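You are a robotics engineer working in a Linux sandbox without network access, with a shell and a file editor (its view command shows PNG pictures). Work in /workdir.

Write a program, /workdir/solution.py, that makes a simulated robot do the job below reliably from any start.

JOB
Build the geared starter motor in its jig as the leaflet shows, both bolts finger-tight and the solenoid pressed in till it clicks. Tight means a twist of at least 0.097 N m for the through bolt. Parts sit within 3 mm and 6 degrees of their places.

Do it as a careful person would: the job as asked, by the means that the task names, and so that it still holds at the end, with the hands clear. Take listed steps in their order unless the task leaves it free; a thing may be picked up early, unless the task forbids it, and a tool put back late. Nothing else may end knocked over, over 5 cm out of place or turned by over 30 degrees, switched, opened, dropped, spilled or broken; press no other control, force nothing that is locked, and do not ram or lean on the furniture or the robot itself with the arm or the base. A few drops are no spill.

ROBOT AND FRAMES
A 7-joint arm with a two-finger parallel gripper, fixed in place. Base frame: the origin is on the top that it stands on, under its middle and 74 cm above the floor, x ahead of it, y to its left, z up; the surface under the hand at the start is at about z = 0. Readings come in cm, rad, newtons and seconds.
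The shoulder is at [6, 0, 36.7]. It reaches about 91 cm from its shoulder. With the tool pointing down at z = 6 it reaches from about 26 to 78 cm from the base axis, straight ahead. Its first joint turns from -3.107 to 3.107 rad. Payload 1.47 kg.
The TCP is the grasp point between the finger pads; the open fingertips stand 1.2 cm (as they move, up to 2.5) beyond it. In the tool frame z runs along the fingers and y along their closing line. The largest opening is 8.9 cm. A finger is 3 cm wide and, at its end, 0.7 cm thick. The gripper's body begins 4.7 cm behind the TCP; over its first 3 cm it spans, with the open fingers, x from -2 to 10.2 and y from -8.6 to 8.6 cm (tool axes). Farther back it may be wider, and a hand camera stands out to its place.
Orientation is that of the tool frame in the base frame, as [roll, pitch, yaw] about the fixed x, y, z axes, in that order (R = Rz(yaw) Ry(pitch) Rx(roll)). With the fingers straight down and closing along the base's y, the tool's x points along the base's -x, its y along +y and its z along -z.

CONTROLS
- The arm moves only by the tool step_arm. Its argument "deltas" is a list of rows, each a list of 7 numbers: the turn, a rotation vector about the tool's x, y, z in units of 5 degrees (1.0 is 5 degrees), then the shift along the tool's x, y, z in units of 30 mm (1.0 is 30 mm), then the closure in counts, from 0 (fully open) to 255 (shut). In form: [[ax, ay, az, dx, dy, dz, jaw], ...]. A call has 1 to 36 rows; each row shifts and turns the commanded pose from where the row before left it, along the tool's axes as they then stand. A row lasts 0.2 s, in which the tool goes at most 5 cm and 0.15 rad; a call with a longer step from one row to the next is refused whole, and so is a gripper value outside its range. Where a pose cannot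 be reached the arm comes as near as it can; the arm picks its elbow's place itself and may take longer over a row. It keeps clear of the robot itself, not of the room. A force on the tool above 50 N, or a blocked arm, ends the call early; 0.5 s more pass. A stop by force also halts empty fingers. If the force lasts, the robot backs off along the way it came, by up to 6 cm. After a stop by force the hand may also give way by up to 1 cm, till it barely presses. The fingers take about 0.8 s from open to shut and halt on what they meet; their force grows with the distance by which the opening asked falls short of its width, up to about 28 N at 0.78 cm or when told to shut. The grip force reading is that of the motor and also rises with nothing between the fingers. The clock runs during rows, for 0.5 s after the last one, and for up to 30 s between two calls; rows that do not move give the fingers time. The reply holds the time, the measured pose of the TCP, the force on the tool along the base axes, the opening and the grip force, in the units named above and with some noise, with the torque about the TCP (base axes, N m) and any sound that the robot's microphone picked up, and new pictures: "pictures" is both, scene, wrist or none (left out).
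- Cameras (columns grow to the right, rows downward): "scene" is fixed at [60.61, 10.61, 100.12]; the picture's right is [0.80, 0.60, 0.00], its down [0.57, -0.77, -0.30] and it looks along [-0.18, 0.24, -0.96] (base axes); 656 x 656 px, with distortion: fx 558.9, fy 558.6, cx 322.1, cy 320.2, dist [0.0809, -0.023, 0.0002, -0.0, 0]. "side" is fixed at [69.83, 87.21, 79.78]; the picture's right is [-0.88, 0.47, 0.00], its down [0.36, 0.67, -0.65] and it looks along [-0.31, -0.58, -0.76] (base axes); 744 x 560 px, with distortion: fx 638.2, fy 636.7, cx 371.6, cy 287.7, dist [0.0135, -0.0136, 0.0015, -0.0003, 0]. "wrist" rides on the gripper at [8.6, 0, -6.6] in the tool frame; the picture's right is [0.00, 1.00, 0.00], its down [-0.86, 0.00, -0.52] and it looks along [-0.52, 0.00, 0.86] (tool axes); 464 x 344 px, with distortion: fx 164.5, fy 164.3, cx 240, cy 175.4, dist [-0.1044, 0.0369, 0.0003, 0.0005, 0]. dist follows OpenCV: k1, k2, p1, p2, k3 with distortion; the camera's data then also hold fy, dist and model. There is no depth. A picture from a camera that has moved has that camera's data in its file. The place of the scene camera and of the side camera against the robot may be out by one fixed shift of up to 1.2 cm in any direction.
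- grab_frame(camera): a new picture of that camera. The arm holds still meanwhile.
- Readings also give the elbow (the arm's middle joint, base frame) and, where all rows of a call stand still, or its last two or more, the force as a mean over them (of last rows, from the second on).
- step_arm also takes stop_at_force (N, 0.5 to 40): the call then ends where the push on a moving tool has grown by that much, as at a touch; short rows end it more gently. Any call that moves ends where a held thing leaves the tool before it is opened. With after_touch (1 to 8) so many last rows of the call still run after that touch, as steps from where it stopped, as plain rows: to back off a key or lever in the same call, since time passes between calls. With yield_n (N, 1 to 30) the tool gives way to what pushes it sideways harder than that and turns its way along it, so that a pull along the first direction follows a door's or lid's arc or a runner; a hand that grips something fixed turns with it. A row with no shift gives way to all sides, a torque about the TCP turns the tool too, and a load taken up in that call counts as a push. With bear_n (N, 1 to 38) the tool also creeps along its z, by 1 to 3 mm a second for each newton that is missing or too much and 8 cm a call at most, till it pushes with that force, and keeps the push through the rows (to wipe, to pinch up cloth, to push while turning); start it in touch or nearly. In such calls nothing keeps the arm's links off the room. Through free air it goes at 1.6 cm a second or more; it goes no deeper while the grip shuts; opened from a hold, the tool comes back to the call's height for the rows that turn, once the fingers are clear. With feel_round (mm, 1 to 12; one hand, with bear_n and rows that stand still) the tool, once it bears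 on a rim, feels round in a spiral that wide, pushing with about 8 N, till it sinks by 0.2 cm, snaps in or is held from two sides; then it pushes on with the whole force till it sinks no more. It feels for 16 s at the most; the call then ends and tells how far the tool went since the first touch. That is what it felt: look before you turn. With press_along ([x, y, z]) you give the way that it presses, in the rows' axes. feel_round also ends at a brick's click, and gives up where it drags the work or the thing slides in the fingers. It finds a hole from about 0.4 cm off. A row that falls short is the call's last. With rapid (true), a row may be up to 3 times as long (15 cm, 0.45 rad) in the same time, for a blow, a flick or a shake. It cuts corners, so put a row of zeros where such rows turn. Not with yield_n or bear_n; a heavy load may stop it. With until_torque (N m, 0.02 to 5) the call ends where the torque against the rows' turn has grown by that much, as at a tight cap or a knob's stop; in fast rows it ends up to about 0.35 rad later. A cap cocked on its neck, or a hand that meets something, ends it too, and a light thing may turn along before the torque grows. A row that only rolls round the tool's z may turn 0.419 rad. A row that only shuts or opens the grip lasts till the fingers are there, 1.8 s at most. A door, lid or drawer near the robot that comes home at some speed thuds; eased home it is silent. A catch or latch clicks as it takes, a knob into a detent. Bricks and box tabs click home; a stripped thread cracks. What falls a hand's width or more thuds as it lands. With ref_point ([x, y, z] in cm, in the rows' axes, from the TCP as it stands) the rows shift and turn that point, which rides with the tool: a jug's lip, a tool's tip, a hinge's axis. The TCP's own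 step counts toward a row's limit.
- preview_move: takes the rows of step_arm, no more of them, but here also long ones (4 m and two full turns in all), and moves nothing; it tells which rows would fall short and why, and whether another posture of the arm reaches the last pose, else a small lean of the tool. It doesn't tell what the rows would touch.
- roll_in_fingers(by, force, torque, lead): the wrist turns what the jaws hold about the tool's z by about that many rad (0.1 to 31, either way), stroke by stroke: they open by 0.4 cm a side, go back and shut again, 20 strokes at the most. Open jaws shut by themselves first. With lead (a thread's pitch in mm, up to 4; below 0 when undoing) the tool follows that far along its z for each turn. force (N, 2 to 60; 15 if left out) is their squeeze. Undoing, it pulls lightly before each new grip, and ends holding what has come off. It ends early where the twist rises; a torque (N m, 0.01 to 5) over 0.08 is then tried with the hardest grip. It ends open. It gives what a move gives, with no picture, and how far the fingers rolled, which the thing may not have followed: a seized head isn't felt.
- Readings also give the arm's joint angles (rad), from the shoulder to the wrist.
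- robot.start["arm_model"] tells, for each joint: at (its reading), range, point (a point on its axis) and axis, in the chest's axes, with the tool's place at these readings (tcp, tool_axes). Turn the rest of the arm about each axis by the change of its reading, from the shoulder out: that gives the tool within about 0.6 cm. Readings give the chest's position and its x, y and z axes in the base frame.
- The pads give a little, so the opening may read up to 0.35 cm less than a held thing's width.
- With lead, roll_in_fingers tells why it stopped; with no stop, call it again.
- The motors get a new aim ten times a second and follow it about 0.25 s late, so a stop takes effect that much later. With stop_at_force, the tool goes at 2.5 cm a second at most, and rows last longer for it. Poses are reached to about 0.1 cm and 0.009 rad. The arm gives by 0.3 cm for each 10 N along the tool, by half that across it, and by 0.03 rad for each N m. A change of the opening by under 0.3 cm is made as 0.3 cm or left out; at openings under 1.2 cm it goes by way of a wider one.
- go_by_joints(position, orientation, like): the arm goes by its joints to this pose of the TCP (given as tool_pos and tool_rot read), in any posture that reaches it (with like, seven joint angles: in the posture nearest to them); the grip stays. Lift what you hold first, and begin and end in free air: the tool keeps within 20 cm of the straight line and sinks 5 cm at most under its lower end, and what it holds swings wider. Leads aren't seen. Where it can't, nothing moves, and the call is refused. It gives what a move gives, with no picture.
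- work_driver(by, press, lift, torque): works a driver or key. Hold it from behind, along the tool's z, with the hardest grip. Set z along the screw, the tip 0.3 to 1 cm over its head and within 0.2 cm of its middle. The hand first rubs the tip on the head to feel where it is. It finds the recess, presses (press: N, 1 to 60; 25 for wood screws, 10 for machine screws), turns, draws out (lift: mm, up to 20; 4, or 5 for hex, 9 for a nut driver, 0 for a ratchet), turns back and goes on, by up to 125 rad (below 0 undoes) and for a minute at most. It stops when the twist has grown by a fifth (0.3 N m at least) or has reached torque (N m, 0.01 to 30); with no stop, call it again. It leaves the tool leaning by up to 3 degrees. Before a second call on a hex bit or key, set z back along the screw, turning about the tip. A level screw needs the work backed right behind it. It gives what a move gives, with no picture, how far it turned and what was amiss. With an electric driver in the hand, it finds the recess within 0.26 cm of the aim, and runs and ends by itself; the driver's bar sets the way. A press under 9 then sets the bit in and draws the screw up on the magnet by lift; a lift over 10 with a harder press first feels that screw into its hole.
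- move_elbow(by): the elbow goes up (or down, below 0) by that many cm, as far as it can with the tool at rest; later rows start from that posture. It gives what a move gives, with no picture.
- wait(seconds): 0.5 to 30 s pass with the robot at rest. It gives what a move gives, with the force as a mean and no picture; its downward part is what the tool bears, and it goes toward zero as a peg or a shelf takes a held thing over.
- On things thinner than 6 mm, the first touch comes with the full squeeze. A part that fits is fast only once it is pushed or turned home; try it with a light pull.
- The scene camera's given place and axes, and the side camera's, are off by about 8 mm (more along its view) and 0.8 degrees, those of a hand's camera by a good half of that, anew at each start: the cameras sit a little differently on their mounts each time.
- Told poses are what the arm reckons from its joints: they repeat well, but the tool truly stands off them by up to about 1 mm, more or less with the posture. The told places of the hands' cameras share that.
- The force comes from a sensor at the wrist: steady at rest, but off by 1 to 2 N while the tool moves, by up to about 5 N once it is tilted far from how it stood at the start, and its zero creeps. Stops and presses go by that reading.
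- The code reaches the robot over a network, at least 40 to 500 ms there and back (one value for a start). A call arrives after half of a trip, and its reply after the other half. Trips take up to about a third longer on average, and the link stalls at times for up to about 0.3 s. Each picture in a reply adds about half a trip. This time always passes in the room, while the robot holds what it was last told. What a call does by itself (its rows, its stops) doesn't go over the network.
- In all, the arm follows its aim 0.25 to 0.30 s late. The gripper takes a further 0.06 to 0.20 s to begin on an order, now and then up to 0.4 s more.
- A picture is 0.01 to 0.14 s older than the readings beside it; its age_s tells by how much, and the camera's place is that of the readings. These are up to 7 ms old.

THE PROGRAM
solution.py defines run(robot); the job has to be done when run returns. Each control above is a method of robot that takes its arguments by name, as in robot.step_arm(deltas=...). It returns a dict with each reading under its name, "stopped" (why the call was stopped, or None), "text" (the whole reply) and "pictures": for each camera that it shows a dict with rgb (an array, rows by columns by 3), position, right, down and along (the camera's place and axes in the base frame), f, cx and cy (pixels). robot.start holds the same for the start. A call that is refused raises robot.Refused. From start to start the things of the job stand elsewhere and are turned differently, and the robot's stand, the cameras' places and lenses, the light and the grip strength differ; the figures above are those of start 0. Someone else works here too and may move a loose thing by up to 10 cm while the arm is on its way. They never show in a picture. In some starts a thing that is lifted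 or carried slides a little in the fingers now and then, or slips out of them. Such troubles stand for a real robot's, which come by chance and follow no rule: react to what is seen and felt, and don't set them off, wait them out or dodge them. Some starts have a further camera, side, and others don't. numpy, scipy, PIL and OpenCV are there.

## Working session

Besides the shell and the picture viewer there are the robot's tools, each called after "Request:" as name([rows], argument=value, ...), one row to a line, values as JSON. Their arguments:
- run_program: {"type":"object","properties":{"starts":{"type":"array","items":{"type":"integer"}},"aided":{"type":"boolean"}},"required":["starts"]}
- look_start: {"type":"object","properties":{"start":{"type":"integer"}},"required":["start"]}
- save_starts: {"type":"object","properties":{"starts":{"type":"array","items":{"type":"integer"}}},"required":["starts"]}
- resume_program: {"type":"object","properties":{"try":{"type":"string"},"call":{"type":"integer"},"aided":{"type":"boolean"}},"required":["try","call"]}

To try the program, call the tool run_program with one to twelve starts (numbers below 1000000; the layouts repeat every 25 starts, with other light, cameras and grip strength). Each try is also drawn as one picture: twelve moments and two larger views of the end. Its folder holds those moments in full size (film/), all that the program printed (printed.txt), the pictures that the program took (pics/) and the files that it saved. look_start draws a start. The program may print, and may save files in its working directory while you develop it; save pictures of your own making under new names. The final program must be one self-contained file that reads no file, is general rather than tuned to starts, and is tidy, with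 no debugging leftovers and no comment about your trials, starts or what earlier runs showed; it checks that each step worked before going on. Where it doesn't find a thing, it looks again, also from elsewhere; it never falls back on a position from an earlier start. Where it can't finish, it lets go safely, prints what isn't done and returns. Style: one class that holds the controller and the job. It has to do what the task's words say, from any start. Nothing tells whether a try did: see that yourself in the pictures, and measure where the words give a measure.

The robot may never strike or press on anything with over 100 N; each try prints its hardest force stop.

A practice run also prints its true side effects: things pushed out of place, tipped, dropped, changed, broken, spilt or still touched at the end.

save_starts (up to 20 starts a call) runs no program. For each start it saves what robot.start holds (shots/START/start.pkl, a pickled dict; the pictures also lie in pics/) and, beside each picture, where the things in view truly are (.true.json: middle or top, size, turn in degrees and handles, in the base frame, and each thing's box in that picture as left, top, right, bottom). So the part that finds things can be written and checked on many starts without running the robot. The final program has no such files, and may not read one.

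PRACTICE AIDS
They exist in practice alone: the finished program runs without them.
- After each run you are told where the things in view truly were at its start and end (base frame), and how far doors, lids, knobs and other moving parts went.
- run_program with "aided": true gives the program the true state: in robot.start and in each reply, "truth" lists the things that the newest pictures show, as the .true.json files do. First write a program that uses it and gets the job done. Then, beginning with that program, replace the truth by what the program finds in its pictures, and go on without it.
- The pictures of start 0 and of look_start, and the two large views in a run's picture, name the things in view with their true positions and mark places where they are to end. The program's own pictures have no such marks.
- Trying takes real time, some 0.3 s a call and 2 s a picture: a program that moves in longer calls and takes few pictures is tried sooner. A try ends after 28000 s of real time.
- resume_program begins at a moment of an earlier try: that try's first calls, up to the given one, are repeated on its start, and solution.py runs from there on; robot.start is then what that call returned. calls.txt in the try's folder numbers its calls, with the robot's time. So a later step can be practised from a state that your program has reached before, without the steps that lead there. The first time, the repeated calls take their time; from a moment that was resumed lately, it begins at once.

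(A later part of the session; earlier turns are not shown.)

```bash
cd /workdir && sed -n 1,460p src/2_job.py
```

```text
# -------------------------------------------------------------------------------- arm

SHOULDER = np.array([6.0, 0.0, 36.7])
CAMERA = np.array([8.6, 0.0, -6.6])
UPPER_ARM, FOREARM, ARM_RADIUS = 29.8, 35.1, 6.0
WIDEST = 8.88
ROLL_LIMIT = 2.7
GIVE = 0.015  # cm for each newton across the tool


def azimuth(point):
    return np.arctan2(point[1] - SHOULDER[1], point[0] - SHOULDER[0])


def jaw_for(opening):
    return int(np.clip(round((WIDEST - opening) / 0.03497), 0, 255))


def pointing_down(point, yaw, lean=0.0):
    """A tool pose with its x along yaw, leaning about the fingers' closing line."""
    return shift(*point) @ turn(z=yaw) @ turn(x=np.pi) @ turn(y=lean)


def polar(tool):
    """Azimuth, radius and height of the tool round the first joint, its yaw and its lean."""
    point = tool[:3, 3]
    local = turn(z=-azimuth(point)) @ tool
    lean = swing(-UP, local[:3, 2])
    return np.r_[azimuth(point), np.linalg.norm(point[:2] - SHOULDER[:2]), point[2],
                 yaw_of(turn(*-lean) @ local), lean]


def from_polar(values):
    return (shift(*SHOULDER[:2]) @ turn(z=values[0]) @ shift(values[1], 0, values[2])
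            @ turn(*values[4:]) @ pointing_down((0, 0, 0), values[3]))


def wrist_of(tool):
    inward = unit(apply(inverse(tool), SHOULDER) * (1, 1, 0))
    return apply(tool, 7.6 * inward - 24.7 * UP)


def forearm_of(tool):
    """Points along the forearm from the wrist on, with the elbow up."""
    inward = apply(turn(*swing(-UP, tool[:3, 2])), -heading(azimuth(tool[:3, 3])))
    wrist = apply(tool, -24.7 * UP) + 7.6 * inward
    back, span = unit(SHOULDER - wrist), np.linalg.norm(SHOULDER - wrist)
    angle = np.arccos(min((span ** 2 + FOREARM ** 2 - UPPER_ARM ** 2) / (2 * span * FOREARM), 1))
    return wrist + np.outer(np.arange(0, 25, 6), apply(turn(*angle * unit(np.cross(back, UP))), back))


def roll_of(tool):
    """How far the last joint is turned from its middle, with the elbow up."""
    x, y, _ = apply(inverse(tool), SHOULDER)
    return max(abs(np.arctan2(y, -x)), abs(polar(tool)[3]))


def reachable(tool):
    return 14.0 < np.linalg.norm(wrist_of(tool) - SHOULDER) < 64.3 and roll_of(tool) < ROLL_LIMIT


def roll_cost(tool):
    roll = roll_of(tool)
    return 0.1 * roll + max(roll - 1.9, 0)


def raised(pose, by):
    return shift(z=by) @ pose


def ways_out(tool):
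    """The directions in which the fingers slide off a part: nearly straight up, or lengthwise."""
    return [unit(UP - tool[2, 1] * tool[:3, 1]), -tool[:3, 2]]


def room_over_bench(hand, tool):
    """The hand's gap to the bench; the fingertips may come far nearer than the rest."""
    heights = apply(tool, hand.points)[:, 2]
    return min(10 * heights.min() - 0.5, heights[hand.points[:, 2] < -2.5].min() - 0.5)


def room_for(hand, tool, things, limit):
    """The least gap round the hand and the forearm in a pose of the tool, up to a limit."""
    room = room_over_bench(hand, tool)
    if room < 0:
        return room
    forearm, furniture = forearm_of(tool), [thing for thing in things if thing.model is not STAND]
    return min(room, room_round([Thing(hand, tool)], things, limit), forearm[0, 2] - ARM_RADIUS,
               clearance(forearm, furniture, limit + ARM_RADIUS) - ARM_RADIUS)


# -------------------------------------------------------------------------------- job

# folds: the turns by which a part is the same in its place (0: round)
# width, flats: its width between the fingers, and the directions in which they may close
# tips, offset: the fingertips' height over its foot, and its place along the fingers' width
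# seat, lead: the height of its foot in the jig, and from how far over that it is guided
Part = namedtuple('Part', 'name model folds width flats tips offset seat lead fallen')
# For a part that has fallen over:
# waist, ends: a grip across it (height, width) and one along it (height, width, depth)
# tilt, rights: the tilt at which it lies, and the tilt from which it comes to stand by itself
# slides: from how far over its seat it slides in by itself
Fallen = namedtuple('Fallen', 'waist ends tilt rights slides')
SQUARE, HEXAGON, ROUND = (np.arange(n) * 2 * np.pi / n for n in (4, 6, 24))
PARTS = {part.name: part for part in (
    Part('drive shaft', SHAFT, 3, 4.3, None, 5.25, 0.0, 1.0, 5.0,
         Fallen((5.6, 4.3), (5.6, 0.75, -1.7), 1.31, 0.0, 2.0)),
    *[Part(f'planet gear {n}', PLANET, 0, 1.6, None, 0.2, offset, 7.0, 1.0,
           Fallen((0.5, 1.6), (0.5, 1.0, 0.45), np.pi / 2, 0.7, 0.0))
      for n, offset in ((1, 0.0), (2, 0.7), (3, 0.7))],
    Part('ring gear', RING, 0, 5.35, None, 0.7, 0.0, DECK, 2.0,
         Fallen((1.2, 5.35), (1.2, 2.4, -1.2), np.pi / 2, 0.8, 0.0)),
    Part('gear shield', SHIELD, 0, 2.2, None, 0.58, 0.0, 8.1, 0.3,
         Fallen((0.28, 5.35), None, np.pi, 1.4, 0.0)),
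    Part('armature', ARMATURE, 0, 2.2, None, 7.0, 0.0, 7.0, 2.5,
         Fallen((5.0, 4.0), (5.45, 6.1, -0.58), np.pi / 2, 0.0, 0.0)),
    Part('field casing', CASING, 0, 6.2, None, 5.8, 0.0, DECK, 10.8,
         Fallen((4.5, 6.2), (4.1, 8.2, -1.8), np.pi / 2, 0.3, 0.0)),
    Part('brush plate', BRUSH_PLATE, 4, 4.8, SQUARE, 0.48, 0.0, 14.2, 2.6,
         Fallen((0.15, 6.15), None, np.pi, 1.37, 0.0)),
    Part('end cover', COVER, 2, 2.2, None, 2.25, 0.0, 14.5, 2.3,
         Fallen((0.9, 6.2), None, np.pi, 1.3, 0.0)),
    *[Part(f'through bolt {n}', BOLT, 0, 1.2, HEXAGON, 11.75, 0.0, 5.6, 11.0,
           Fallen((9.7, 0.6), (12.03, 1.15, -0.38), 1.53, 0.0, 6.0)) for n in (1, 2)],
    Part('solenoid', SOLENOID, 2, 4.0, None, 4.0, -0.4, 4.8, 1.2,
         Fallen((3.8, 4.0), (3.95, 4.9, -1.05), np.pi / 2, 0.06, 0.0)))}
MOTOR = [part for part in PARTS.values() if part.model is not SOLENOID]
BOLTS = [part for part in MOTOR if part.model is BOLT]
ON_BENCH = [PARTS[name] for name in ('end cover', 'brush plate', 'gear shield', 'field casing',
                                     'ring gear', 'drive shaft', 'planet gear 3')]
TALLEST = PARTS['field casing']  # the hand goes down nowhere without knowing where it stands
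IN_RACKS = [(ARMATURE, (16.96, 5.32, 2.7)), (SOLENOID, (16.96, -10.28, 4.1)),
            (BOLT, (26.46, 2.22, 0.0)), (BOLT, (26.46, -4.18, 0.0))]
BENCH = (-41, -27.5), (46, 18)
PLATE_TOP = 0.8
CARRY_HEIGHT = 9.8
BOLT_SINKS = 0.35
THREAD_LENGTH = 0.6
PITCH_MM = 1.0
ADVANCE = PITCH_MM / 10 / (2 * np.pi)
TIGHT_TORQUE = 0.16
LEAST_TORQUE = 0.12
PROBES = [*(0.09 * heading(SQUARE + 0.4)), *(0.2 * heading(HEXAGON)), *(0.37 * heading(ROUND[1::3]))]

Sighting = namedtuple('Sighting', 'model pose score')
# tool: the tool's pose in the part's frame; pivot: the height on the part that is pinched
# way: the direction from which the hand comes
Grip = namedtuple('Grip', 'tool width opening pivot usual cost way', defaults=[UP])
# short: how far over that pose the part is let go
Goal = namedtuple('Goal', 'pose short')


def period_of(part):
    """The turn after which a part looks the same; 0 if it is round."""
    count = part.folds or (0 if part.flats is None else len(part.flats))
    return 2 * np.pi / count if count else 0.0


def lie_of(part, pose):
    """How far a part is tilted from standing; the gears stand either way up."""
    tilt = tilt_of(pose)
    return min(tilt, np.pi - tilt) if part.model is PLANET or part.model is RING else tilt


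def through_cover(part, seat, pose):
    """Whether a part is a bolt that is well into its hole in the end cover."""
    x, y, z = apply(inverse(pose) @ seat, part.lead * UP)
    return part.model is BOLT and np.hypot(x, y) < 1.1 and 2.0 < z < 12.0 and tilt_of(pose) < 0.4


def in_seat(part, seat, pose):
    """Whether a part is in its seat. A bolt may stand beside its thread: turning draws it in."""
    error = inverse(seat) @ pose
    if part.model is BOLT:
        aside, high = apart(seat, pose), error[2, 3]
        return through_cover(part, seat, pose) and high < 0.7 and aside < (1.15 if high > 0.1 else 0.7)
    off = np.linalg.norm(middle_of(Thing(part.model, pose)) - middle_of(Thing(part.model, seat)))
    spin = wrap(yaw_of(error), period_of(part)) if part.folds else 0.0
    return off < 0.3 and lie_of(part, error) < 0.08 and abs(spin) < 0.08


def usual_grips(part):
    """The grips from over a part that stands. Leaning fingers take it with their lower corner."""
    yaws = SQUARE[1::2] if part.model is SOLENOID else ROUND if part.flats is None else part.flats
    ways = [(lean, part.offset, 0.0) for lean in np.radians([0, 6, -6])]
    ways += [(side * np.radians(degrees), -side * min(1.35, 0.9 + degrees / 80), 0.0)
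             for degrees in (12, 18, 24, 30, 35, 40, 45, 50, 56) for side in (1, -1)]
    ways += [(0.0, along, 1.5) for along in (1.25, -1.25) if part.model is PLANET]
    for (lean, along, extra), yaw in itertools.product(ways, yaws):
        height = part.tips + abs(np.sin(lean)) * (1.5 + np.sign(lean) * along)
        tool = pointing_down(height * UP, yaw, lean) @ shift(-along, 0, -fingertip(part.width))
        yield Grip(tool, part.width, part.width + 1.6, part.tips + 0.4, True, 3 * abs(lean) + extra)


def other_grips(part, pose):
    """The grips across a part's waist and on its ends, from all sides that face up.
    The cheapest share the lean evenly between taking the part and holding it upright."""
    up, (waist, ends, *_) = pose[2, :3], part.fallen
    level = np.arctan2(up[1], up[0])
    pads = [(0, 1.2), (0, 0.75), (0.7, 0.8), (0, 0.4), (1.1, 0.45), (1.3, 0.25)]
    if part.model is PLANET and lie_of(part, pose) < 0.1:
        # Close by a wall it can only be nipped with the upper corner of fingers that lean away.
        pads += [(-0.8, 0.1), (-1.2, 0.1), (-0.8, -0.05), (-1.2, -0.12)]
    ways = [(turn(z=yaw), *waist, pads) for yaw in (SQUARE[::2] if part.model is COVER else level + ROUND)]
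    if ends:
        ways += [(turn(z=level) @ turn(x=angle), *ends[:2], [(0, ends[2]), (0.9, ends[2])])
                 for angle in SQUARE[1::2]]
    for (frame, height, width, places), lean in itertools.product(ways, np.arange(64) * np.pi / 32):
        centred = shift(z=height) @ frame @ pointing_down((0, 0, 0), 0, lean)
        x, y, z = up @ centred[:3, :3]
        if z > -0.48 or abs(y) > 0.45:
            continue
        cost = np.arccos(min(-z, 1)) ** 2 + lie_of(part, centred @ turn(x=np.pi)) ** 2 + 2 * abs(y)
        for (rank, (along, depth)), spare in itertools.product(enumerate(places), (1.6, 0.8)):
            tool = centred @ shift(along * np.copysign(1, x), 0, depth - fingertip(width))
            yield Grip(tool, width, min(width + spare, WIDEST), height, False, cost + rank / 5 + 3 - spare)


def squared(part, grip, in_hand):
    """A part's pose in the tool frame once the closing fingers have centred and aligned it."""
    pinch, axis = apply(in_hand, grip.pivot * UP), in_hand[:3, 2]
    aligned = unit(axis * ((0, 1, 0) if abs(axis[1]) > 0.7 else (1, 0, 1)))
    in_hand = shift(y=-pinch[1]) @ turn_about(pinch, swing(axis, aligned)) @ in_hand
    if grip.usual and part.flats is not None:
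        return in_hand @ turn(z=wrap(yaw_of(inverse(in_hand)), period_of(part)))
    return in_hand


class Trouble(Exception):
    """A step did not work."""


class StarterBuilder:
    """Moves the arm, keeps track of the things on the bench and does the job."""

    def __init__(self, robot):
        self.robot = robot
        self.jaw = 0
        self.mount = np.eye(4)
        self.jig = None
        self.fixed = [Thing(STAND, np.eye(4))]
        self.loose = []
        self.built = {}
        self.hints = []
        self.tried_grasps = []
        self.first_pictures = {}
        self.held = self.hold = self.in_hand = self.taken_from = None
        self.knocked = self.tight = self.clicked = False
        self.note(robot.start)

    # ---- moving

    def note(self, reply, aim=None):
        """Takes in a reply. Rows count from the pose last asked for, which the arm only meets
        to within its joints' steps, so that pose is kept up from the rows and the readings."""
        self.reply = reply
        self.tool = shift(*reply['tool_pos'])
        self.tool[:3, :3] = Rotation.from_euler('xyz', reply['tool_rot']).as_matrix()
        self.opening = reply['grip_width']
        self.clicked |= any(sound in str(reply.get('heard')) for sound in ('snap', 'click'))
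        if aim is None or np.linalg.norm(self.tool[:3, 3] - aim[:3, 3]) > 0.25:
            self.aim, self.free_moves = self.tool, 0
        elif aim is not self.aim:
            self.free_moves += 1
            self.aim = between(aim, self.tool, max(1 / self.free_moves, 0.25))
        return reply

    def still(self, count=1, **options):
        reply = self.robot.step_arm(deltas=[[0, 0, 0, 0, 0, 0, self.jaw]] * count, **options)
        return self.note(reply, None if 'bear_n' in options else self.aim)

    def follow(self, path, speed=18.0, **options):
        """Goes through the poses in straight lines. Returns whether it got to the end."""
        poses = [self.aim]
        for pose in path:
            last = poses[-1]
            count = int(max(np.linalg.norm(pose[:3, 3] - last[:3, 3]) / (0.2 * speed),
                            np.linalg.norm(spin_of(inverse(last) @ pose)) / 0.14)) + 1
            poses += [between(last, pose, (i + 1) / count) for i in range(count)]
        while len(poses) > 1:
            leg, poses = [self.aim] + poses[1:37], poses[36:]
            steps = [inverse(a) @ b for a, b in zip(leg, leg[1:])]
            rows = [[*(np.degrees(spin_of(step)) / 5).tolist(), *(step[:3, 3] / 3).tolist(), self.jaw]
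                    for step in steps]
            reply = self.robot.step_arm(deltas=rows, **options)
            self.note(reply, None if reply['stopped'] else leg[-1])
            if reply['stopped'] or 'out of reach' in reply['text']:
                return False
        return True

    def route(self, goal):
        """Poses that lead over everything known to stand on the bench, up to over the goal."""
        start, end = polar(self.tool), polar(goal)
        change = end - start
        length = np.hypot(change[0] * max(start[1], end[1]), change[1])
        spin = abs(change[0] + change[3]) + np.linalg.norm(change[4:])
        if length < 0.6 and spin < 0.08:
            return []
        movers, things = self.movers(), self.things('held') + self.hints
        path = [from_polar(values) for values in
                np.linspace(start, end, int(max(length / 3, spin / 0.13)) + 2)]
        heights = np.array([self.free_height(pose, movers, things) for pose in path])
        heights = np.max([heights, np.r_[heights[1:], 0], np.r_[0, heights[:-1]]], 0)
        heights = np.maximum(heights, np.linspace(start[2], end[2], len(path)))
        heights = np.minimum(np.maximum.accumulate(heights), np.maximum.accumulate(heights[::-1])[::-1])
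        return [raised(pose, height - pose[2, 3]) for pose, height in zip(path, heights)]

    def travel(self, goal, tries=2):
        """Goes to a pose. Where the arm gets in its own way, it reaches out and lifts its elbow."""
        path = self.route(goal) + [goal]
        for leg in np.array_split(path, len(path) // (10 * tries) + 1):
            if self.follow(leg):
                self.keep_elbow_up()
                continue
            if not self.reply['stopped']:
                angle, _, height, *turns = polar(self.tool)
                self.follow(self.route(from_polar([angle, 44, height + 2, *turns])))
                self.keep_elbow_up(0.0)
                if tries > 1:
                    return self.travel(goal, tries - 1)
            raise Trouble('the arm was stopped on its way')

    def rise(self, by):
        goal = raised(self.aim, by)
        if not any(self.follow([raised(self.aim, 0.5), goal], 5.0) for _ in range(3)):
            raise Trouble('the hand does not come up')

    def keep_elbow_up(self, slack=0.4):
        along = unit(wrist_of(self.tool) - SHOULDER)
        aside, elbow = unit(np.cross(UP, along)), self.reply['elbow'] - SHOULDER
        if abs(np.arctan2(elbow @ aside, elbow @ np.cross(along, aside))) > slack:
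            with suppress(self.robot.Refused):
                self.note(self.robot.move_elbow(by=30), self.aim.copy())

    @staticmethod
    def free_height(tool, movers, things):
        def carried():
            return [Thing(shape, tool @ pose) for shape, pose in movers]

        tool = raised(tool, CARRY_HEIGHT - points_of(carried())[:, 2].min())
        while tool[2, 3] < 40 and room_round(carried(), things, 1.6) < 1.5:
            tool = raised(tool, 1.0)
        return tool[2, 3]

    def movers(self):
        """The hand and what it holds, in the tool frame."""
        hand = [Thing(hand_model(self.opening), np.eye(4))]
        return hand + [Thing(self.held.model, self.in_hand)] if self.held else hand

    def grip(self, opening):
        self.jaw = jaw_for(opening)
        self.still(2)

    def unwind(self):
        """Takes up the plain posture, high over the jig."""
        angle = float(azimuth(self.jig[:3, 3]))
        pose = from_polar([angle, 39, 34, 0, 0, 0, 0])
        self.travel(pose)
        with suppress(self.robot.Refused):
            self.note(self.robot.go_by_joints(
                position=pose[:3, 3].tolist(), like=[angle, 0, 0, 2.2, 0, 1, 0],
                orientation=Rotation.from_matrix(pose[:3, :3]).as_euler('xyz').tolist()))

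    # ---- seeing

    def things(self, *but):
        """Everything known on the bench and in the hand, but for those named or given."""
        things = {name: Thing(PARTS[name].model, self.jig @ pose) for name, pose in self.built.items()}
        if self.jig is not None:
            things['jig'] = Thing(JIG, self.jig)
        if self.held:
            things['held'] = Thing(self.held.model, self.tool @ self.in_hand)
        names = [item for item in but if isinstance(item, str)]
        return (self.fixed + [thing for name, thing in things.items() if name not in names]
                + [Thing(*seen[:2]) for seen in self.loose if all(seen is not item for item in but)])

    def forget(self, sighting):
        self.loose = [seen for seen in self.loose if seen is not sighting]

    def hint_at(self, shape, *poses):
        """Notes where a part of that kind, whose place is not known, may be."""
        self.hints = [hint for hint in self.hints if hint.model is not shape]
        self.hints += [Thing(shape, pose) for pose in poses]

    def look(self):
        picture = self.still(pictures='wrist')['pictures']['wrist']
        fingers = Thing(Model(hand_prisms(self.opening), None, None), self.tool)
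        return make_view(picture, self.mount, [fingers])

    def look_at(self, point, yaw, distance=10.0):
        """A view of a point from as near as the open hand safely gets; None if it gets nowhere."""
        hand, things, outward = hand_model(WIDEST), self.things() + self.hints, azimuth(point)
        for further in range(0, 25, 3):
            for lean in (0.0, 0.25, -0.25, 0.5, 0.75):
                pose = (turn_about(point, lean * heading(outward - np.pi / 2))
                        @ pointing_down(point + (distance + further) * UP, outward + yaw))
                if (pose[2, 3] > CARRY_HEIGHT + 1 and reachable(pose) and reachable(raised(pose, 6))
                        and room_for(hand, pose, things, 3.0) > 2.5):
                    self.jaw = 0
                    with suppress(Trouble):
                        self.travel(pose)
                        return self.look()
                    return None
        return None

    def overview(self, camera='scene'):
        return make_view(self.robot.grab_frame(camera=camera)['pictures'][camera])

    @staticmethod
    def spot_jig(view, poses, radius):
        best = Fit(None, 0.68)
        end_for_end = turn_about(JIG.prisms[1].centre, np.pi * UP)
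        for rough in colour_search(view, JIG, poses, radius, count=2):
            for pose in (rough.pose, rough.pose @ end_for_end):
                pose = scan_level(view, Thing(JIG, pose), [], 1.0)
                fit = fit_pose([view], Thing(JIG, pose), [], [2, 2, 2, 0, 0, 0.2], (6, 4, 3, 2, 1.5, 1.5))
                if rough.score > 0.4 and fit.score > best.score:
                    best = fit
        return best.pose

    def find_jig(self):
        """Finds the jig with the scene camera, swinging the arm aside if it is in the way."""
        self.follow([raised(self.tool, max(0, 36 - self.tool[2, 3]))])
        poses = [shift(30, 0) @ turn(z=a) @ shift(0, 1.8) for a in np.arange(36) * np.pi / 18]
        for angle in (None, -0.9, 0.9, 0.0):
            if angle is not None:
                self.travel(from_polar([angle, 28, 38, 0, 0, 0, 0]))
            self.jig = self.spot_jig(self.overview(), poses, 65)
            if self.jig is not None:
                self.jig[2, 3] = 0
                return
        raise Trouble('the jig was not found')

    def calibrate_hand_camera(self):
        """Looks at the jig from all round to learn how the hand's camera sits on its mount."""
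        def over_jig(yaw, height, back):
            yaw += azimuth(self.jig[:3, 3])
            return pointing_down(apply(self.jig, (0, -2, height)) - back * heading(yaw), yaw)

        self.unwind()
        self.park()
        self.first_pictures = {camera: self.overview(camera).image
                               for camera in self.robot.start['pictures'] if camera != 'wrist'}
        view = self.aligned_overview()
        self.fixed[1:] = [Thing(RACKS, self.jig), self.find_leaflet(view)]
        self.loose = [Sighting(shape, self.jig @ shift(*place), 0.9) for shape, place in IN_RACKS]
        self.survey(view, self.bench_centres())
        views, hand = [], hand_model(self.opening)
        for yaw, height, back in ((2.1, 22, 2), (2.1, 13, 5), (0.7, 13, 0), (0, 22, 6),
                                  (-0.7, 13, 5), (-2.1, 13, 0), (-2.1, 22, 6)):
            pose = over_jig(yaw, height, back)
            while pose[2, 3] < 36 and room_round([Thing(hand, pose)], self.things(), 4.0) < 3.5:
                pose = raised(pose, 1.0)
            self.travel(pose)
            view = self.look()
            seen = self.spot_jig(view, [self.jig], 5)
            if seen is not None:
                views.append((view, seen))
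```

```bash
cd /workdir && sed -n 460,880p src/2_job.py
```

```text
                views.append((view, seen))
        if len(views) < 4:
            raise Trouble('the hand camera does not see the jig')
        self.mount, jig, error = calibrate(views, self.jig, [])
        if error > 0.6:
            raise Trouble('the views of the jig do not agree')
        correction = jig @ inverse(self.jig)
        self.jig = jig
        self.outward = azimuth(jig[:3, 3]) - yaw_of(jig)
        self.loose = [seen._replace(pose=correction @ seen.pose) for seen in self.loose]
        self.fixed[1:] = [Thing(shape, correction @ pose) for shape, pose in self.fixed[1:]]

    def park(self, aside=0.0):
        """Draws the arm back out of the scene camera's view of the bench."""
        self.travel(from_polar([azimuth(self.jig[:3, 3]) + aside, 24, 38, 0, 0, 0, 0]))

    def aligned_overview(self, camera='scene'):
        """A picture from a fixed camera, whose place is corrected by where it shows the jig."""
        view = self.overview(camera)
        seen = self.spot_jig(view, [self.jig], 5)
        return view if seen is None else view._replace(pose=self.jig @ inverse(seen) @ view.pose)

    def find_leaflet(self, view):
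        poses = [self.jig @ shift(0, 16) @ turn(z=a) @ turn(x=LEAFLET_SLOPE)
                 for a in np.radians(np.arange(-24, 25, 4))]
        pose = colour_search(view, LEAFLET, poses, 18)[0].pose
        line = np.arange(-2, 2.1, 0.25)
        turns = [turn_about(pose[:3, 3], (0, 0, a)) for a in np.arange(-0.16, 0.16, 0.01)]
        moves = [shift(x, y) @ spin for spin in turns for x in line for y in line]
        return Thing(LEAFLET, edge_scan(view, Thing(LEAFLET, pose), [], moves))

    def candidates(self, view, part, pose, radius, others, count):
        """Places round a pose where the view seems to show the part standing, the likeliest first."""
        period = period_of(part)
        poses = [pose @ turn(z=a) for a in np.arange(0, max(period, 0.1), 0.27)]
        found = []
        for rough in colour_search(view, part.model, poses, radius, others, count):
            if rough.score < 0.35:
                continue
            if apart(rough.pose, pose) > 3:
                rough = colour_search(view, part.model, [rough.pose], 3, others)[0]
            foot = rough.pose[:3, 3]
            floor, sight = self.floor_at(foot), foot - view.pose[:3, 3]
            near = shift(*sight * (floor - foot[2]) / sight[2]) @ rough.pose
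            fit = self.fit_standing(view, part, near, 0.4, others)
            if fit.score > (0.62 if view.hand else 0.5) and fit.score * rough.score > 0.3:
                found.append(Sighting(part.model, fit.pose, fit.score * rough.score + bool(view.hand)))
        return sorted(found, key=lambda seen: -seen.score)

    @staticmethod
    def fit_standing(view, part, pose, radius, others):
        """Fits a part that stands near a pose, and at its height, to the edges in a view."""
        near, period = scan_level(view, Thing(part.model, pose), others, radius), period_of(part)
        if period:
            near = scan_yaw(view, Thing(part.model, near), others, period)
        fit = fit_pose([view], Thing(part.model, near), others, [1, 1, 0.02, 0, 0, 0.3 * bool(period)],
                       (2.5, 1.5, 1.5))
        return Fit(raised(fit.pose, pose[2, 3] - fit.pose[2, 3]), fit.score)

    def on_bench(self, point, margin=0.0):
        local = apply(inverse(self.jig), point)[:2]
        return (local + margin > BENCH[0]).all() and (local - margin < BENCH[1]).all()

    def floor_at(self, point):
        """The height on which a part comes to rest there: the bench's or that of the jig's plate."""
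        plate = JIG.prisms[1]
        local = apply(inverse(self.jig), point) * (1, 1, 0)
        return PLATE_TOP * (local @ plate.planes.T <= plate.reach).all()

    def bench_centres(self):
        """The centres of squares of 22 cm that cover the bench."""
        line = range(-66, 67, 22)
        centres = [self.jig[:3, 3] * (1, 1, 0) + (x, y, 0) for x in line for y in line]
        return [centre for centre in centres if self.on_bench(centre, 12)]

    def missing(self, part):
        """How many parts of that kind are neither in the jig nor known to be anywhere."""
        return (sum(other.model is part.model and other.name not in self.built for other in PARTS.values())
                - sum(seen.model is part.model for seen in self.loose))

    def survey(self, view, centres):
        """Notes the parts that a view shows standing on the bench and that are not known yet."""
        for part in ON_BENCH:
            known = [seen for seen in self.loose if seen.model is part.model]
            count, others = self.missing(part) + len(known), self.things(*known)
            found = [seen for centre in centres if count for seen in
                     self.candidates(view, part, shift(*centre[:2]), 11.5, others, count + 1)]
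            for seen in sorted(found, key=lambda seen: -seen.score):
                foot = seen.pose[:3, 3]
                if count and self.on_bench(foot) and clearance(foot[None] + 0.4 * UP, others) > 0.3:
                    others.append(Thing(*seen[:2]))
                    count -= 1
                    if all(apart(seen.pose, old.pose) > 1.5 for old in known):
                        self.loose.append(seen)

    def confirm(self, view, part, old):
        """Renews a sighting from near by, or drops it if the part is not there."""
        self.forget(old)
        thing, others, period = Thing(*old[:2]), self.things(), period_of(part)
        if self.stands_free(old):
            fit = self.fit_standing(view, part, old.pose, 1.0, others)
            outlined = fit.score > (0.6 if part.model is PLANET else 0.45)
            found = (self.candidates(view, part, old.pose, 2.5, others, 1)
                     or [Sighting(part.model, fit.pose, 1.3)] * outlined)
            self.loose += found
            if not found:
                self.hint_at(*thing)
            return
        fit = fit_pose([view], thing._replace(pose=scan_level(view, thing, others, 0.2)), others,
                       [0.1, 0.1, 0.02, 0, 0, 0.1 * bool(period or tilt_of(old.pose) > 0.1)])
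        racked = any(shape is old.model and apart(old.pose, self.jig @ shift(*place)) < 0.4
                     for shape, place in IN_RACKS)
        if fit.score > 0.35:
            self.loose.append(Sighting(part.model, fit.pose, max(1 + fit.score, old.score)))
        elif racked or share_in_view(view, thing, others) < 0.3:
            self.loose.append(old._replace(score=max(1.3, old.score)))

    @staticmethod
    def stands_free(seen):
        return (any(part.model is seen.model for part in ON_BENCH)
                and seen.pose[2, 3] < PLATE_TOP + 0.1 and tilt_of(seen.pose) < 0.01)

    def review(self, view, centre):
        """Brings what is known of the loose parts round a place up to date."""
        for old in sorted(self.loose, key=lambda seen: -height_of(seen.model)):
            if (self.stands_free(old) and 1 < apart(old.pose, centre) < 14
                    and share_in_view(view, Thing(*old[:2]), self.things(old)) > 0.7):
                self.confirm(view, next(part for part in ON_BENCH if part.model is old.model), old)
        self.survey(view, [centre[:3, 3]])

    def see_jig(self, view):
        """Takes the jig's pose as it appears from the arm's present posture."""
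        fit = fit_pose([view], Thing(JIG, self.jig), self.things('jig'), [0.2, 0.2, 0.2, 0, 0, 0.01])
        if fit.score < 0.5:
            raise Trouble('the jig is not seen in its place')
        self.jig = fit.pose

    def see_built(self, view, part):
        """The pose of a part that is in the jig, in the jig's frame."""
        thing = Thing(part.model, self.jig @ self.built[part.name])
        others = self.things(part.name)
        if part.model is BOLT:
            if sample(view.maps[OCHRE], project(view, apply(thing.pose, [[12.6 * UP]]))) < 0.5:
                return Fit(self.built[part.name], 0.0)
            thing = Thing(BOLT_HEAD, thing.pose)
            thing = thing._replace(pose=edge_scan(view, thing, others, [shift(z=z / 10) for z in range(7)]))
            thing = thing._replace(pose=scan_yaw(view, thing, others, period_of(part)))
        fit = fit_pose([view], thing, others, [0.1, 0.1, 0.2, 0.02, 0.02, 0.1 * bool(period_of(part))],
                       (4, 3, 2, 1.5, 1.5))
        return Fit(inverse(self.jig) @ fit.pose, fit.score)

    def see_carrier(self, view):
        """The turn of the drive shaft, which spins freely with the planets on it."""
        names = list(self.built)
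        shaft = self.built['drive shaft']
        planets = [disc(0.82, 6.0, 7.0, BRASS, at=(inverse(shaft) @ self.built[name])[:2, 3])
                   for name in names[1:]]
        shape, others = model(*SHAFT.prisms, *planets), self.things(*names)
        spun = scan_yaw(view, Thing(shape, self.jig @ shaft @ turn(z=-0.54)), others, 1.1)
        kept, spun = (fit_pose([view], Thing(shape, pose), others, [0.02, 0.02, 0.01, 0, 0, 0.05],
                               (2, 1.5, 1.5)) for pose in (self.jig @ shaft, spun))
        fit = spun if spun.score > max(kept.score + 0.1, 0.72) else kept
        return turn(z=yaw_of(inverse(self.jig @ shaft) @ fit.pose) * (fit.score > 0.55))

    # ---- looking for what is missing

    def traces_of(self, part, view, centres, earlier=None):
        known = [points_of([thing]) for thing in self.things('jig') if thing.model is not RACKS]
        if not view.hand:
            cube = ARM_RADIUS * np.array(list(itertools.product((-1.2, 1.2), repeat=3)))
            known += [np.vstack([cube + self.reply['elbow'], cube + end])
                      for end in (SHOULDER, wrist_of(self.tool))]
            known.append(apply(self.tool, hand_model(WIDEST).points))
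        supports = [thing for thing in self.things() if thing.model is RACKS or thing.model is JIG]
        return traces(view, part.model, centres, known, supports, earlier)[:2]

    def leads(self, part):
        """Points at which a part may be: where it was last, where the fixed cameras show
        something new, and then wherever any camera shows its colours."""
        hints = [middle_of(hint) for hint in self.hints if hint.model is part.model]
        yield from (point for point in hints if np.linalg.norm((point - self.tool[:3, 3])[:2]) < 7)
        centres = sorted(self.bench_centres(), key=lambda centre: np.linalg.norm(centre - self.tool[:3, 3]))
        for aside in (0.0, -0.9, 0.9):
            self.park(aside)
            new, old = [], []
            for camera, earlier in self.first_pictures.items():
                view = self.aligned_overview(camera)
                if camera == 'scene' and not aside:
                    self.fixed[2] = self.find_leaflet(view)
                new += self.traces_of(part, view, centres, earlier)
                old += self.traces_of(part, view, centres)
            yield from new[:1] + hints + old[:1] + new[1:] + old[1:]
        for centre in centres:
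            view = self.look_at(centre, 0.0, 16.0)
            if view is not None:
                yield from self.traces_of(part, view, [centre])

    def search(self, part):
        tried = []
        for point in self.leads(part):
            roofed = cast(self.fixed, point + 50 * UP, -UP[None])[0][0] < 44
            if self.on_bench(point, 3) and not roofed and all(np.linalg.norm(point - old) > 3 for old in tried):
                tried.append(point)
                if self.inspect(part, point):
                    self.hint_at(part.model)
                    return True
        print(f'The {part.name} is not to be seen.')
        return False

    def vantage(self, point):
        """The place over which the hand's camera, turned to any side, sees a point best."""
        things, targets = self.things(), point + heading(HEXAGON)

        def hidden(aside):
            eyes = point + aside + CAMERA[0] * heading(HEXAGON) + 20 * UP
            return np.linalg.norm(aside) / 40 + np.mean(
                [cast(things, eye, unit(targets - eye))[0] < np.linalg.norm(targets - eye, axis=1)
                 for eye in eyes])

        return point + min([np.zeros(3), *(10 * heading(ROUND[::2]))], key=hidden)

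    def inspect(self, part, point):
        """Looks at a place from three sides and notes the part if it is there."""
        place = self.vantage(point) if point[2] < 4 else point
        views, seat = [], self.seat_of(part)
        for yaw in np.copysign(2.1, polar(self.tool)[3]) * np.r_[1, 0, -1]:
            view = self.look_at(place, yaw)
            if view is not None:
                views.append(view)
            elif self.reply['stopped']:
                break
        guesses = [hint.pose for hint in (Thing(part.model, self.jig @ seat), *self.hints)
                   if hint.model is part.model and np.linalg.norm(middle_of(hint) - point) < 7]
        if len(views) < 2:
            return False
        pose = find_any_way_up(views, part.model, period_of(part), point, guesses, self.things())
        if pose is None:
            return False
        pose = self.settled(part, pose)
        if in_seat(part, self.jig @ seat, pose):
            run_in = np.clip(part.seat - pose[2, 3], 0, THREAD_LENGTH * (part.model is BOLT))
            self.built[part.name] = raised(seat, -run_in)
        else:
            self.loose.append(Sighting(part.model, pose, 3.0))
        return True

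    def settled(self, part, pose):
        """The pose made upright and put on the bench, where it is nearly so."""
        middle, axis = middle_of(Thing(part.model, pose)), pose[:3, 2]
        if tilt_of(pose) > lie_of(part, pose):
            pose, axis = turn_about(middle, np.pi * pose[:3, 0]) @ pose, -axis
        if tilt_of(pose) < 0.25 / np.ptp(part.model.points, axis=0).max():
            pose = turn_about(middle, swing(axis, UP)) @ pose
        points = apply(pose, part.model.points)
        gap = min(point[2] - self.floor_at(point) for point in points)
        return raised(pose, -gap) if abs(gap) < 0.22 else pose

    # ---- picking up

    def seat_of(self, part):
        """Where the part belongs, in the jig's frame."""
        number = int(part.name[-1]) - 1 if part.name[-1].isdigit() else 0
        x = y = 0.0
        if part.model is PLANET:
            outward = heading(self.outward)
            x, y, _ = PINS[np.argsort(-PINS @ outward)[number]]
        elif part.model is BOLT:
            x = BOLT_SPAN * (1 - 2 * number)
        elif part.model is SOLENOID:
            y = SOCKET_Y
        return shift(x, y, part.seat)

    def plan_place(self, part, grip, in_hand, things):
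        """The part's seat in the jig's frame, turned so that the hand has the most room."""
        seat, hand, count = self.seat_of(part), hand_model(max(grip.width, 1.2) + 0.8), part.folds or 24
        for short in np.arange(0, 0.1 + part.fallen.slides * (not grip.usual), 0.5):
            best = Fit(None, -np.inf)
            for angle in np.arange(count) * 2 * np.pi / count:
                tool = self.jig @ seat @ turn(z=angle) @ inverse(in_hand)
                if reachable(raised(tool, short)) and reachable(raised(tool, part.lead + 2)):
                    room = room_for(hand, raised(tool, short + 0.25), things, 1.0)
                    score = room + 2 * min(room, 0.3) - 0.15 * roll_cost(tool)
                    if room > (0.1 if grip.usual else 0.5) and score > best.score:
                        best = Fit(seat @ turn(z=angle), score)
            if best.pose is not None:
                return Goal(best.pose, short)
        return None

    def free_spots(self, things):
        """Places on the bench with much room round them and at a handy distance from the arm."""
        def merit(spot):
            handy = 0.4 * min(8 - abs(np.linalg.norm(spot[:2] - SHOULDER[:2]) - 45), 0)
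            return clearance(spot + np.outer((0.5, 6.0), UP), things, 12.0) + handy

        spots = apply(self.jig, [(x, y, 0) for x in range(-32, 41, 4) for y in range(-18, 7, 4)]) * (1, 1, 0)
        return sorted(spots, key=merit, reverse=True)[:8]

    @staticmethod
    def plan_rest(part, grip, in_hand, things, spots, tilt):
        """Where to put a part on the bench so that it comes to rest with the given tilt."""
        def miss(lean):
            return abs(lie_of(part, pointing_down((0, 0, 0), 0, lean) @ in_hand) - tilt)

        hand, slack = hand_model(grip.width), 0.3 if tilt else part.fallen.rights
        leans = wrap(np.arctan2(in_hand[0, 2], -in_hand[2, 2]) + np.arange(128) * np.pi / 64)
        for off, lean in sorted((miss(lean) + abs(lean) / 50, lean) for lean in leans[abs(leans) < 1.15]):
            tool, short = pointing_down((0, 0, 0), 0, lean), 1.5 * (off > 0.9)
            height = -apply(tool @ in_hand, part.model.points)[:, 2].min()
            if off > slack or room_over_bench(hand, raised(tool, height + short)) < 0.1:
                continue
            for spot, yaw in itertools.product(spots, (1.4, -1.4, 0.7, -0.7, 0.0)):
                tool = pointing_down(spot + height * UP, azimuth(spot) + yaw, lean)
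                if (reachable(tool) and reachable(raised(tool, 12))
                        and room_for(hand, raised(tool, short + 1), things, 1.5) > 1
                        and clearance(apply(tool @ in_hand, part.model.points), things) > 1.5):
                    return Goal(tool @ in_hand, short)
        return None

    def plan_grasp(self, part, seen):
        """The best grip on a loose part, and whether it takes the part straight into the jig.
        If none does, it is one for standing the part on the bench, or else for laying it there."""
        things = self.things(seen)
        spots, yaw_now = self.free_spots(things), polar(self.tool)[3]

        def room_along(way, hand, tool):
            room = np.inf
            for distance in (0, 1.5, 3, 6, 9):
                pose = shift(*distance * way) @ tool
                room = min(room, room_for(hand, pose, things, 1.5) if reachable(raised(pose, 4)) else 0)
                if room < 0.1:
                    break
            return room

        @lru_cache(None)
        def merit(number):
            grip = grips[number]
            tool, closed = seen.pose @ grip.tool, hand_model(grip.width + 0.3)
            room = room_over_bench(hand_model(grip.width), tool)
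            near = things if grip.usual else things + [Thing(*seen[:2])]
            if room < 0.1 or not reachable(tool) or room_round([Thing(closed, tool)], near, 0.1) < 0.03:
                return -np.inf
            rooms = ((room_along(way, hand_model(grip.opening), tool), way) for way in ways_out(tool))
            on_way, way = next((option for option in rooms if option[0] >= 0.1), (-np.inf, UP))
            grips[number], room = grip._replace(way=way), min(room, on_way)
            eye = apply(tool, CAMERA)
            sight = apply(seen.pose, grip.pivot * UP) - eye
            hidden = cast(things, eye, unit(sight[None]), 0.7)[0][0] < np.linalg.norm(sight) - 1.5
            return (room + 4 * min(room, 0.5) - grip.cost - roll_cost(tool) - 0.8 * hidden
                    - 0.1 * abs(polar(tool)[3] - yaw_now)
                    - sum(apart(tool, old) < 2 and np.linalg.norm(spin_of(inverse(old) @ tool)) < 0.4
                          for old in self.tried_grasps))

        def best_grip(serves):
            best, most = None, -np.inf
            for number in np.argsort([grip.cost for grip in grips]):
                if 3.5 - grips[number].cost > most and merit(number) > most and serves(grips[number]):
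                    best, most = grips[number], merit(number)
            return best

        def goes_in(grip):
            return ((grip.usual or not part.fallen.rights and grip.tool[2, 2] < -0.4)
                    and self.plan_place(part, grip, inverse(grip.tool), things))

        def rests(tilt):
            return lambda grip: self.plan_rest(part, grip, inverse(grip.tool), things, spots, tilt)

        grips = list(usual_grips(part)) if tilt_of(seen.pose) < 0.6 else []
        chosen = best_grip(goes_in)
        if chosen is None:
            grips += other_grips(part, seen.pose)
            chosen = best_grip(goes_in)
        if chosen is not None:
            return chosen, True
        chosen = part.fallen.rights and best_grip(rests(0.0)) or best_grip(rests(part.fallen.tilt))
        if chosen is None:
            raise Trouble(f'the hand cannot get at the {part.name}')
        return chosen, False

    def choose(self, part):
        """The likeliest of the loose parts of that kind that the hand can take, and its plan."""
        options = [seen for seen in self.loose if seen.model is part.model]
        options.sort(key=lambda seen: apart(seen.pose, self.tool) / 10 * (seen.score > 1) - 4 * seen.score)
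        for seen in options:
            with suppress(Trouble):
                return seen, *self.plan_grasp(part, seen)
        for seen in options:
            self.doubt(seen)
        raise Trouble(f'no {part.name} is seen where the hand gets at it')

    def doubt(self, seen):
        """Has a part looked for anew, beginning where it seemed to be."""
        self.forget(seen)
        self.hints.append(Thing(*seen[:2]))

    def hover(self, seen, grip):
        grasp, top = seen.pose @ grip.tool, points_of([seen[:2]])[:, 2].max()
        low = apply(grasp, fingertip(grip.width) * UP)[2]
        self.jaw = jaw_for(grip.opening)
        self.travel(shift(*(max(top + 2, CARRY_HEIGHT) - low) * grip.way) @ grasp)

    def pick(self, part):
        """Takes up a part. Returns whether it is held so that it can go into the jig."""
        if abs(self.reply['joint angles'][2]) > 1.3:
            self.unwind()
        seen, grip, goes_in = self.choose(part)
        for _ in range(6):
            self.hover(seen, grip)
            above, before = self.look(), seen.pose
            self.confirm(above, part, seen)
            self.review(above, before)
            if self.missing(TALLEST) > 0:
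                raise Trouble(f'the {TALLEST.name} is no longer where it stood')
            seen, grip, goes_in = self.choose(part)
            if apart(seen.pose, before) < 1.5:
                break
        self.hover(seen, grip)
        try:
            self.take(part, seen, grip, above)
        except Trouble:
            self.tried_grasps.append(seen.pose @ grip.tool)
            self.doubt(seen)
```

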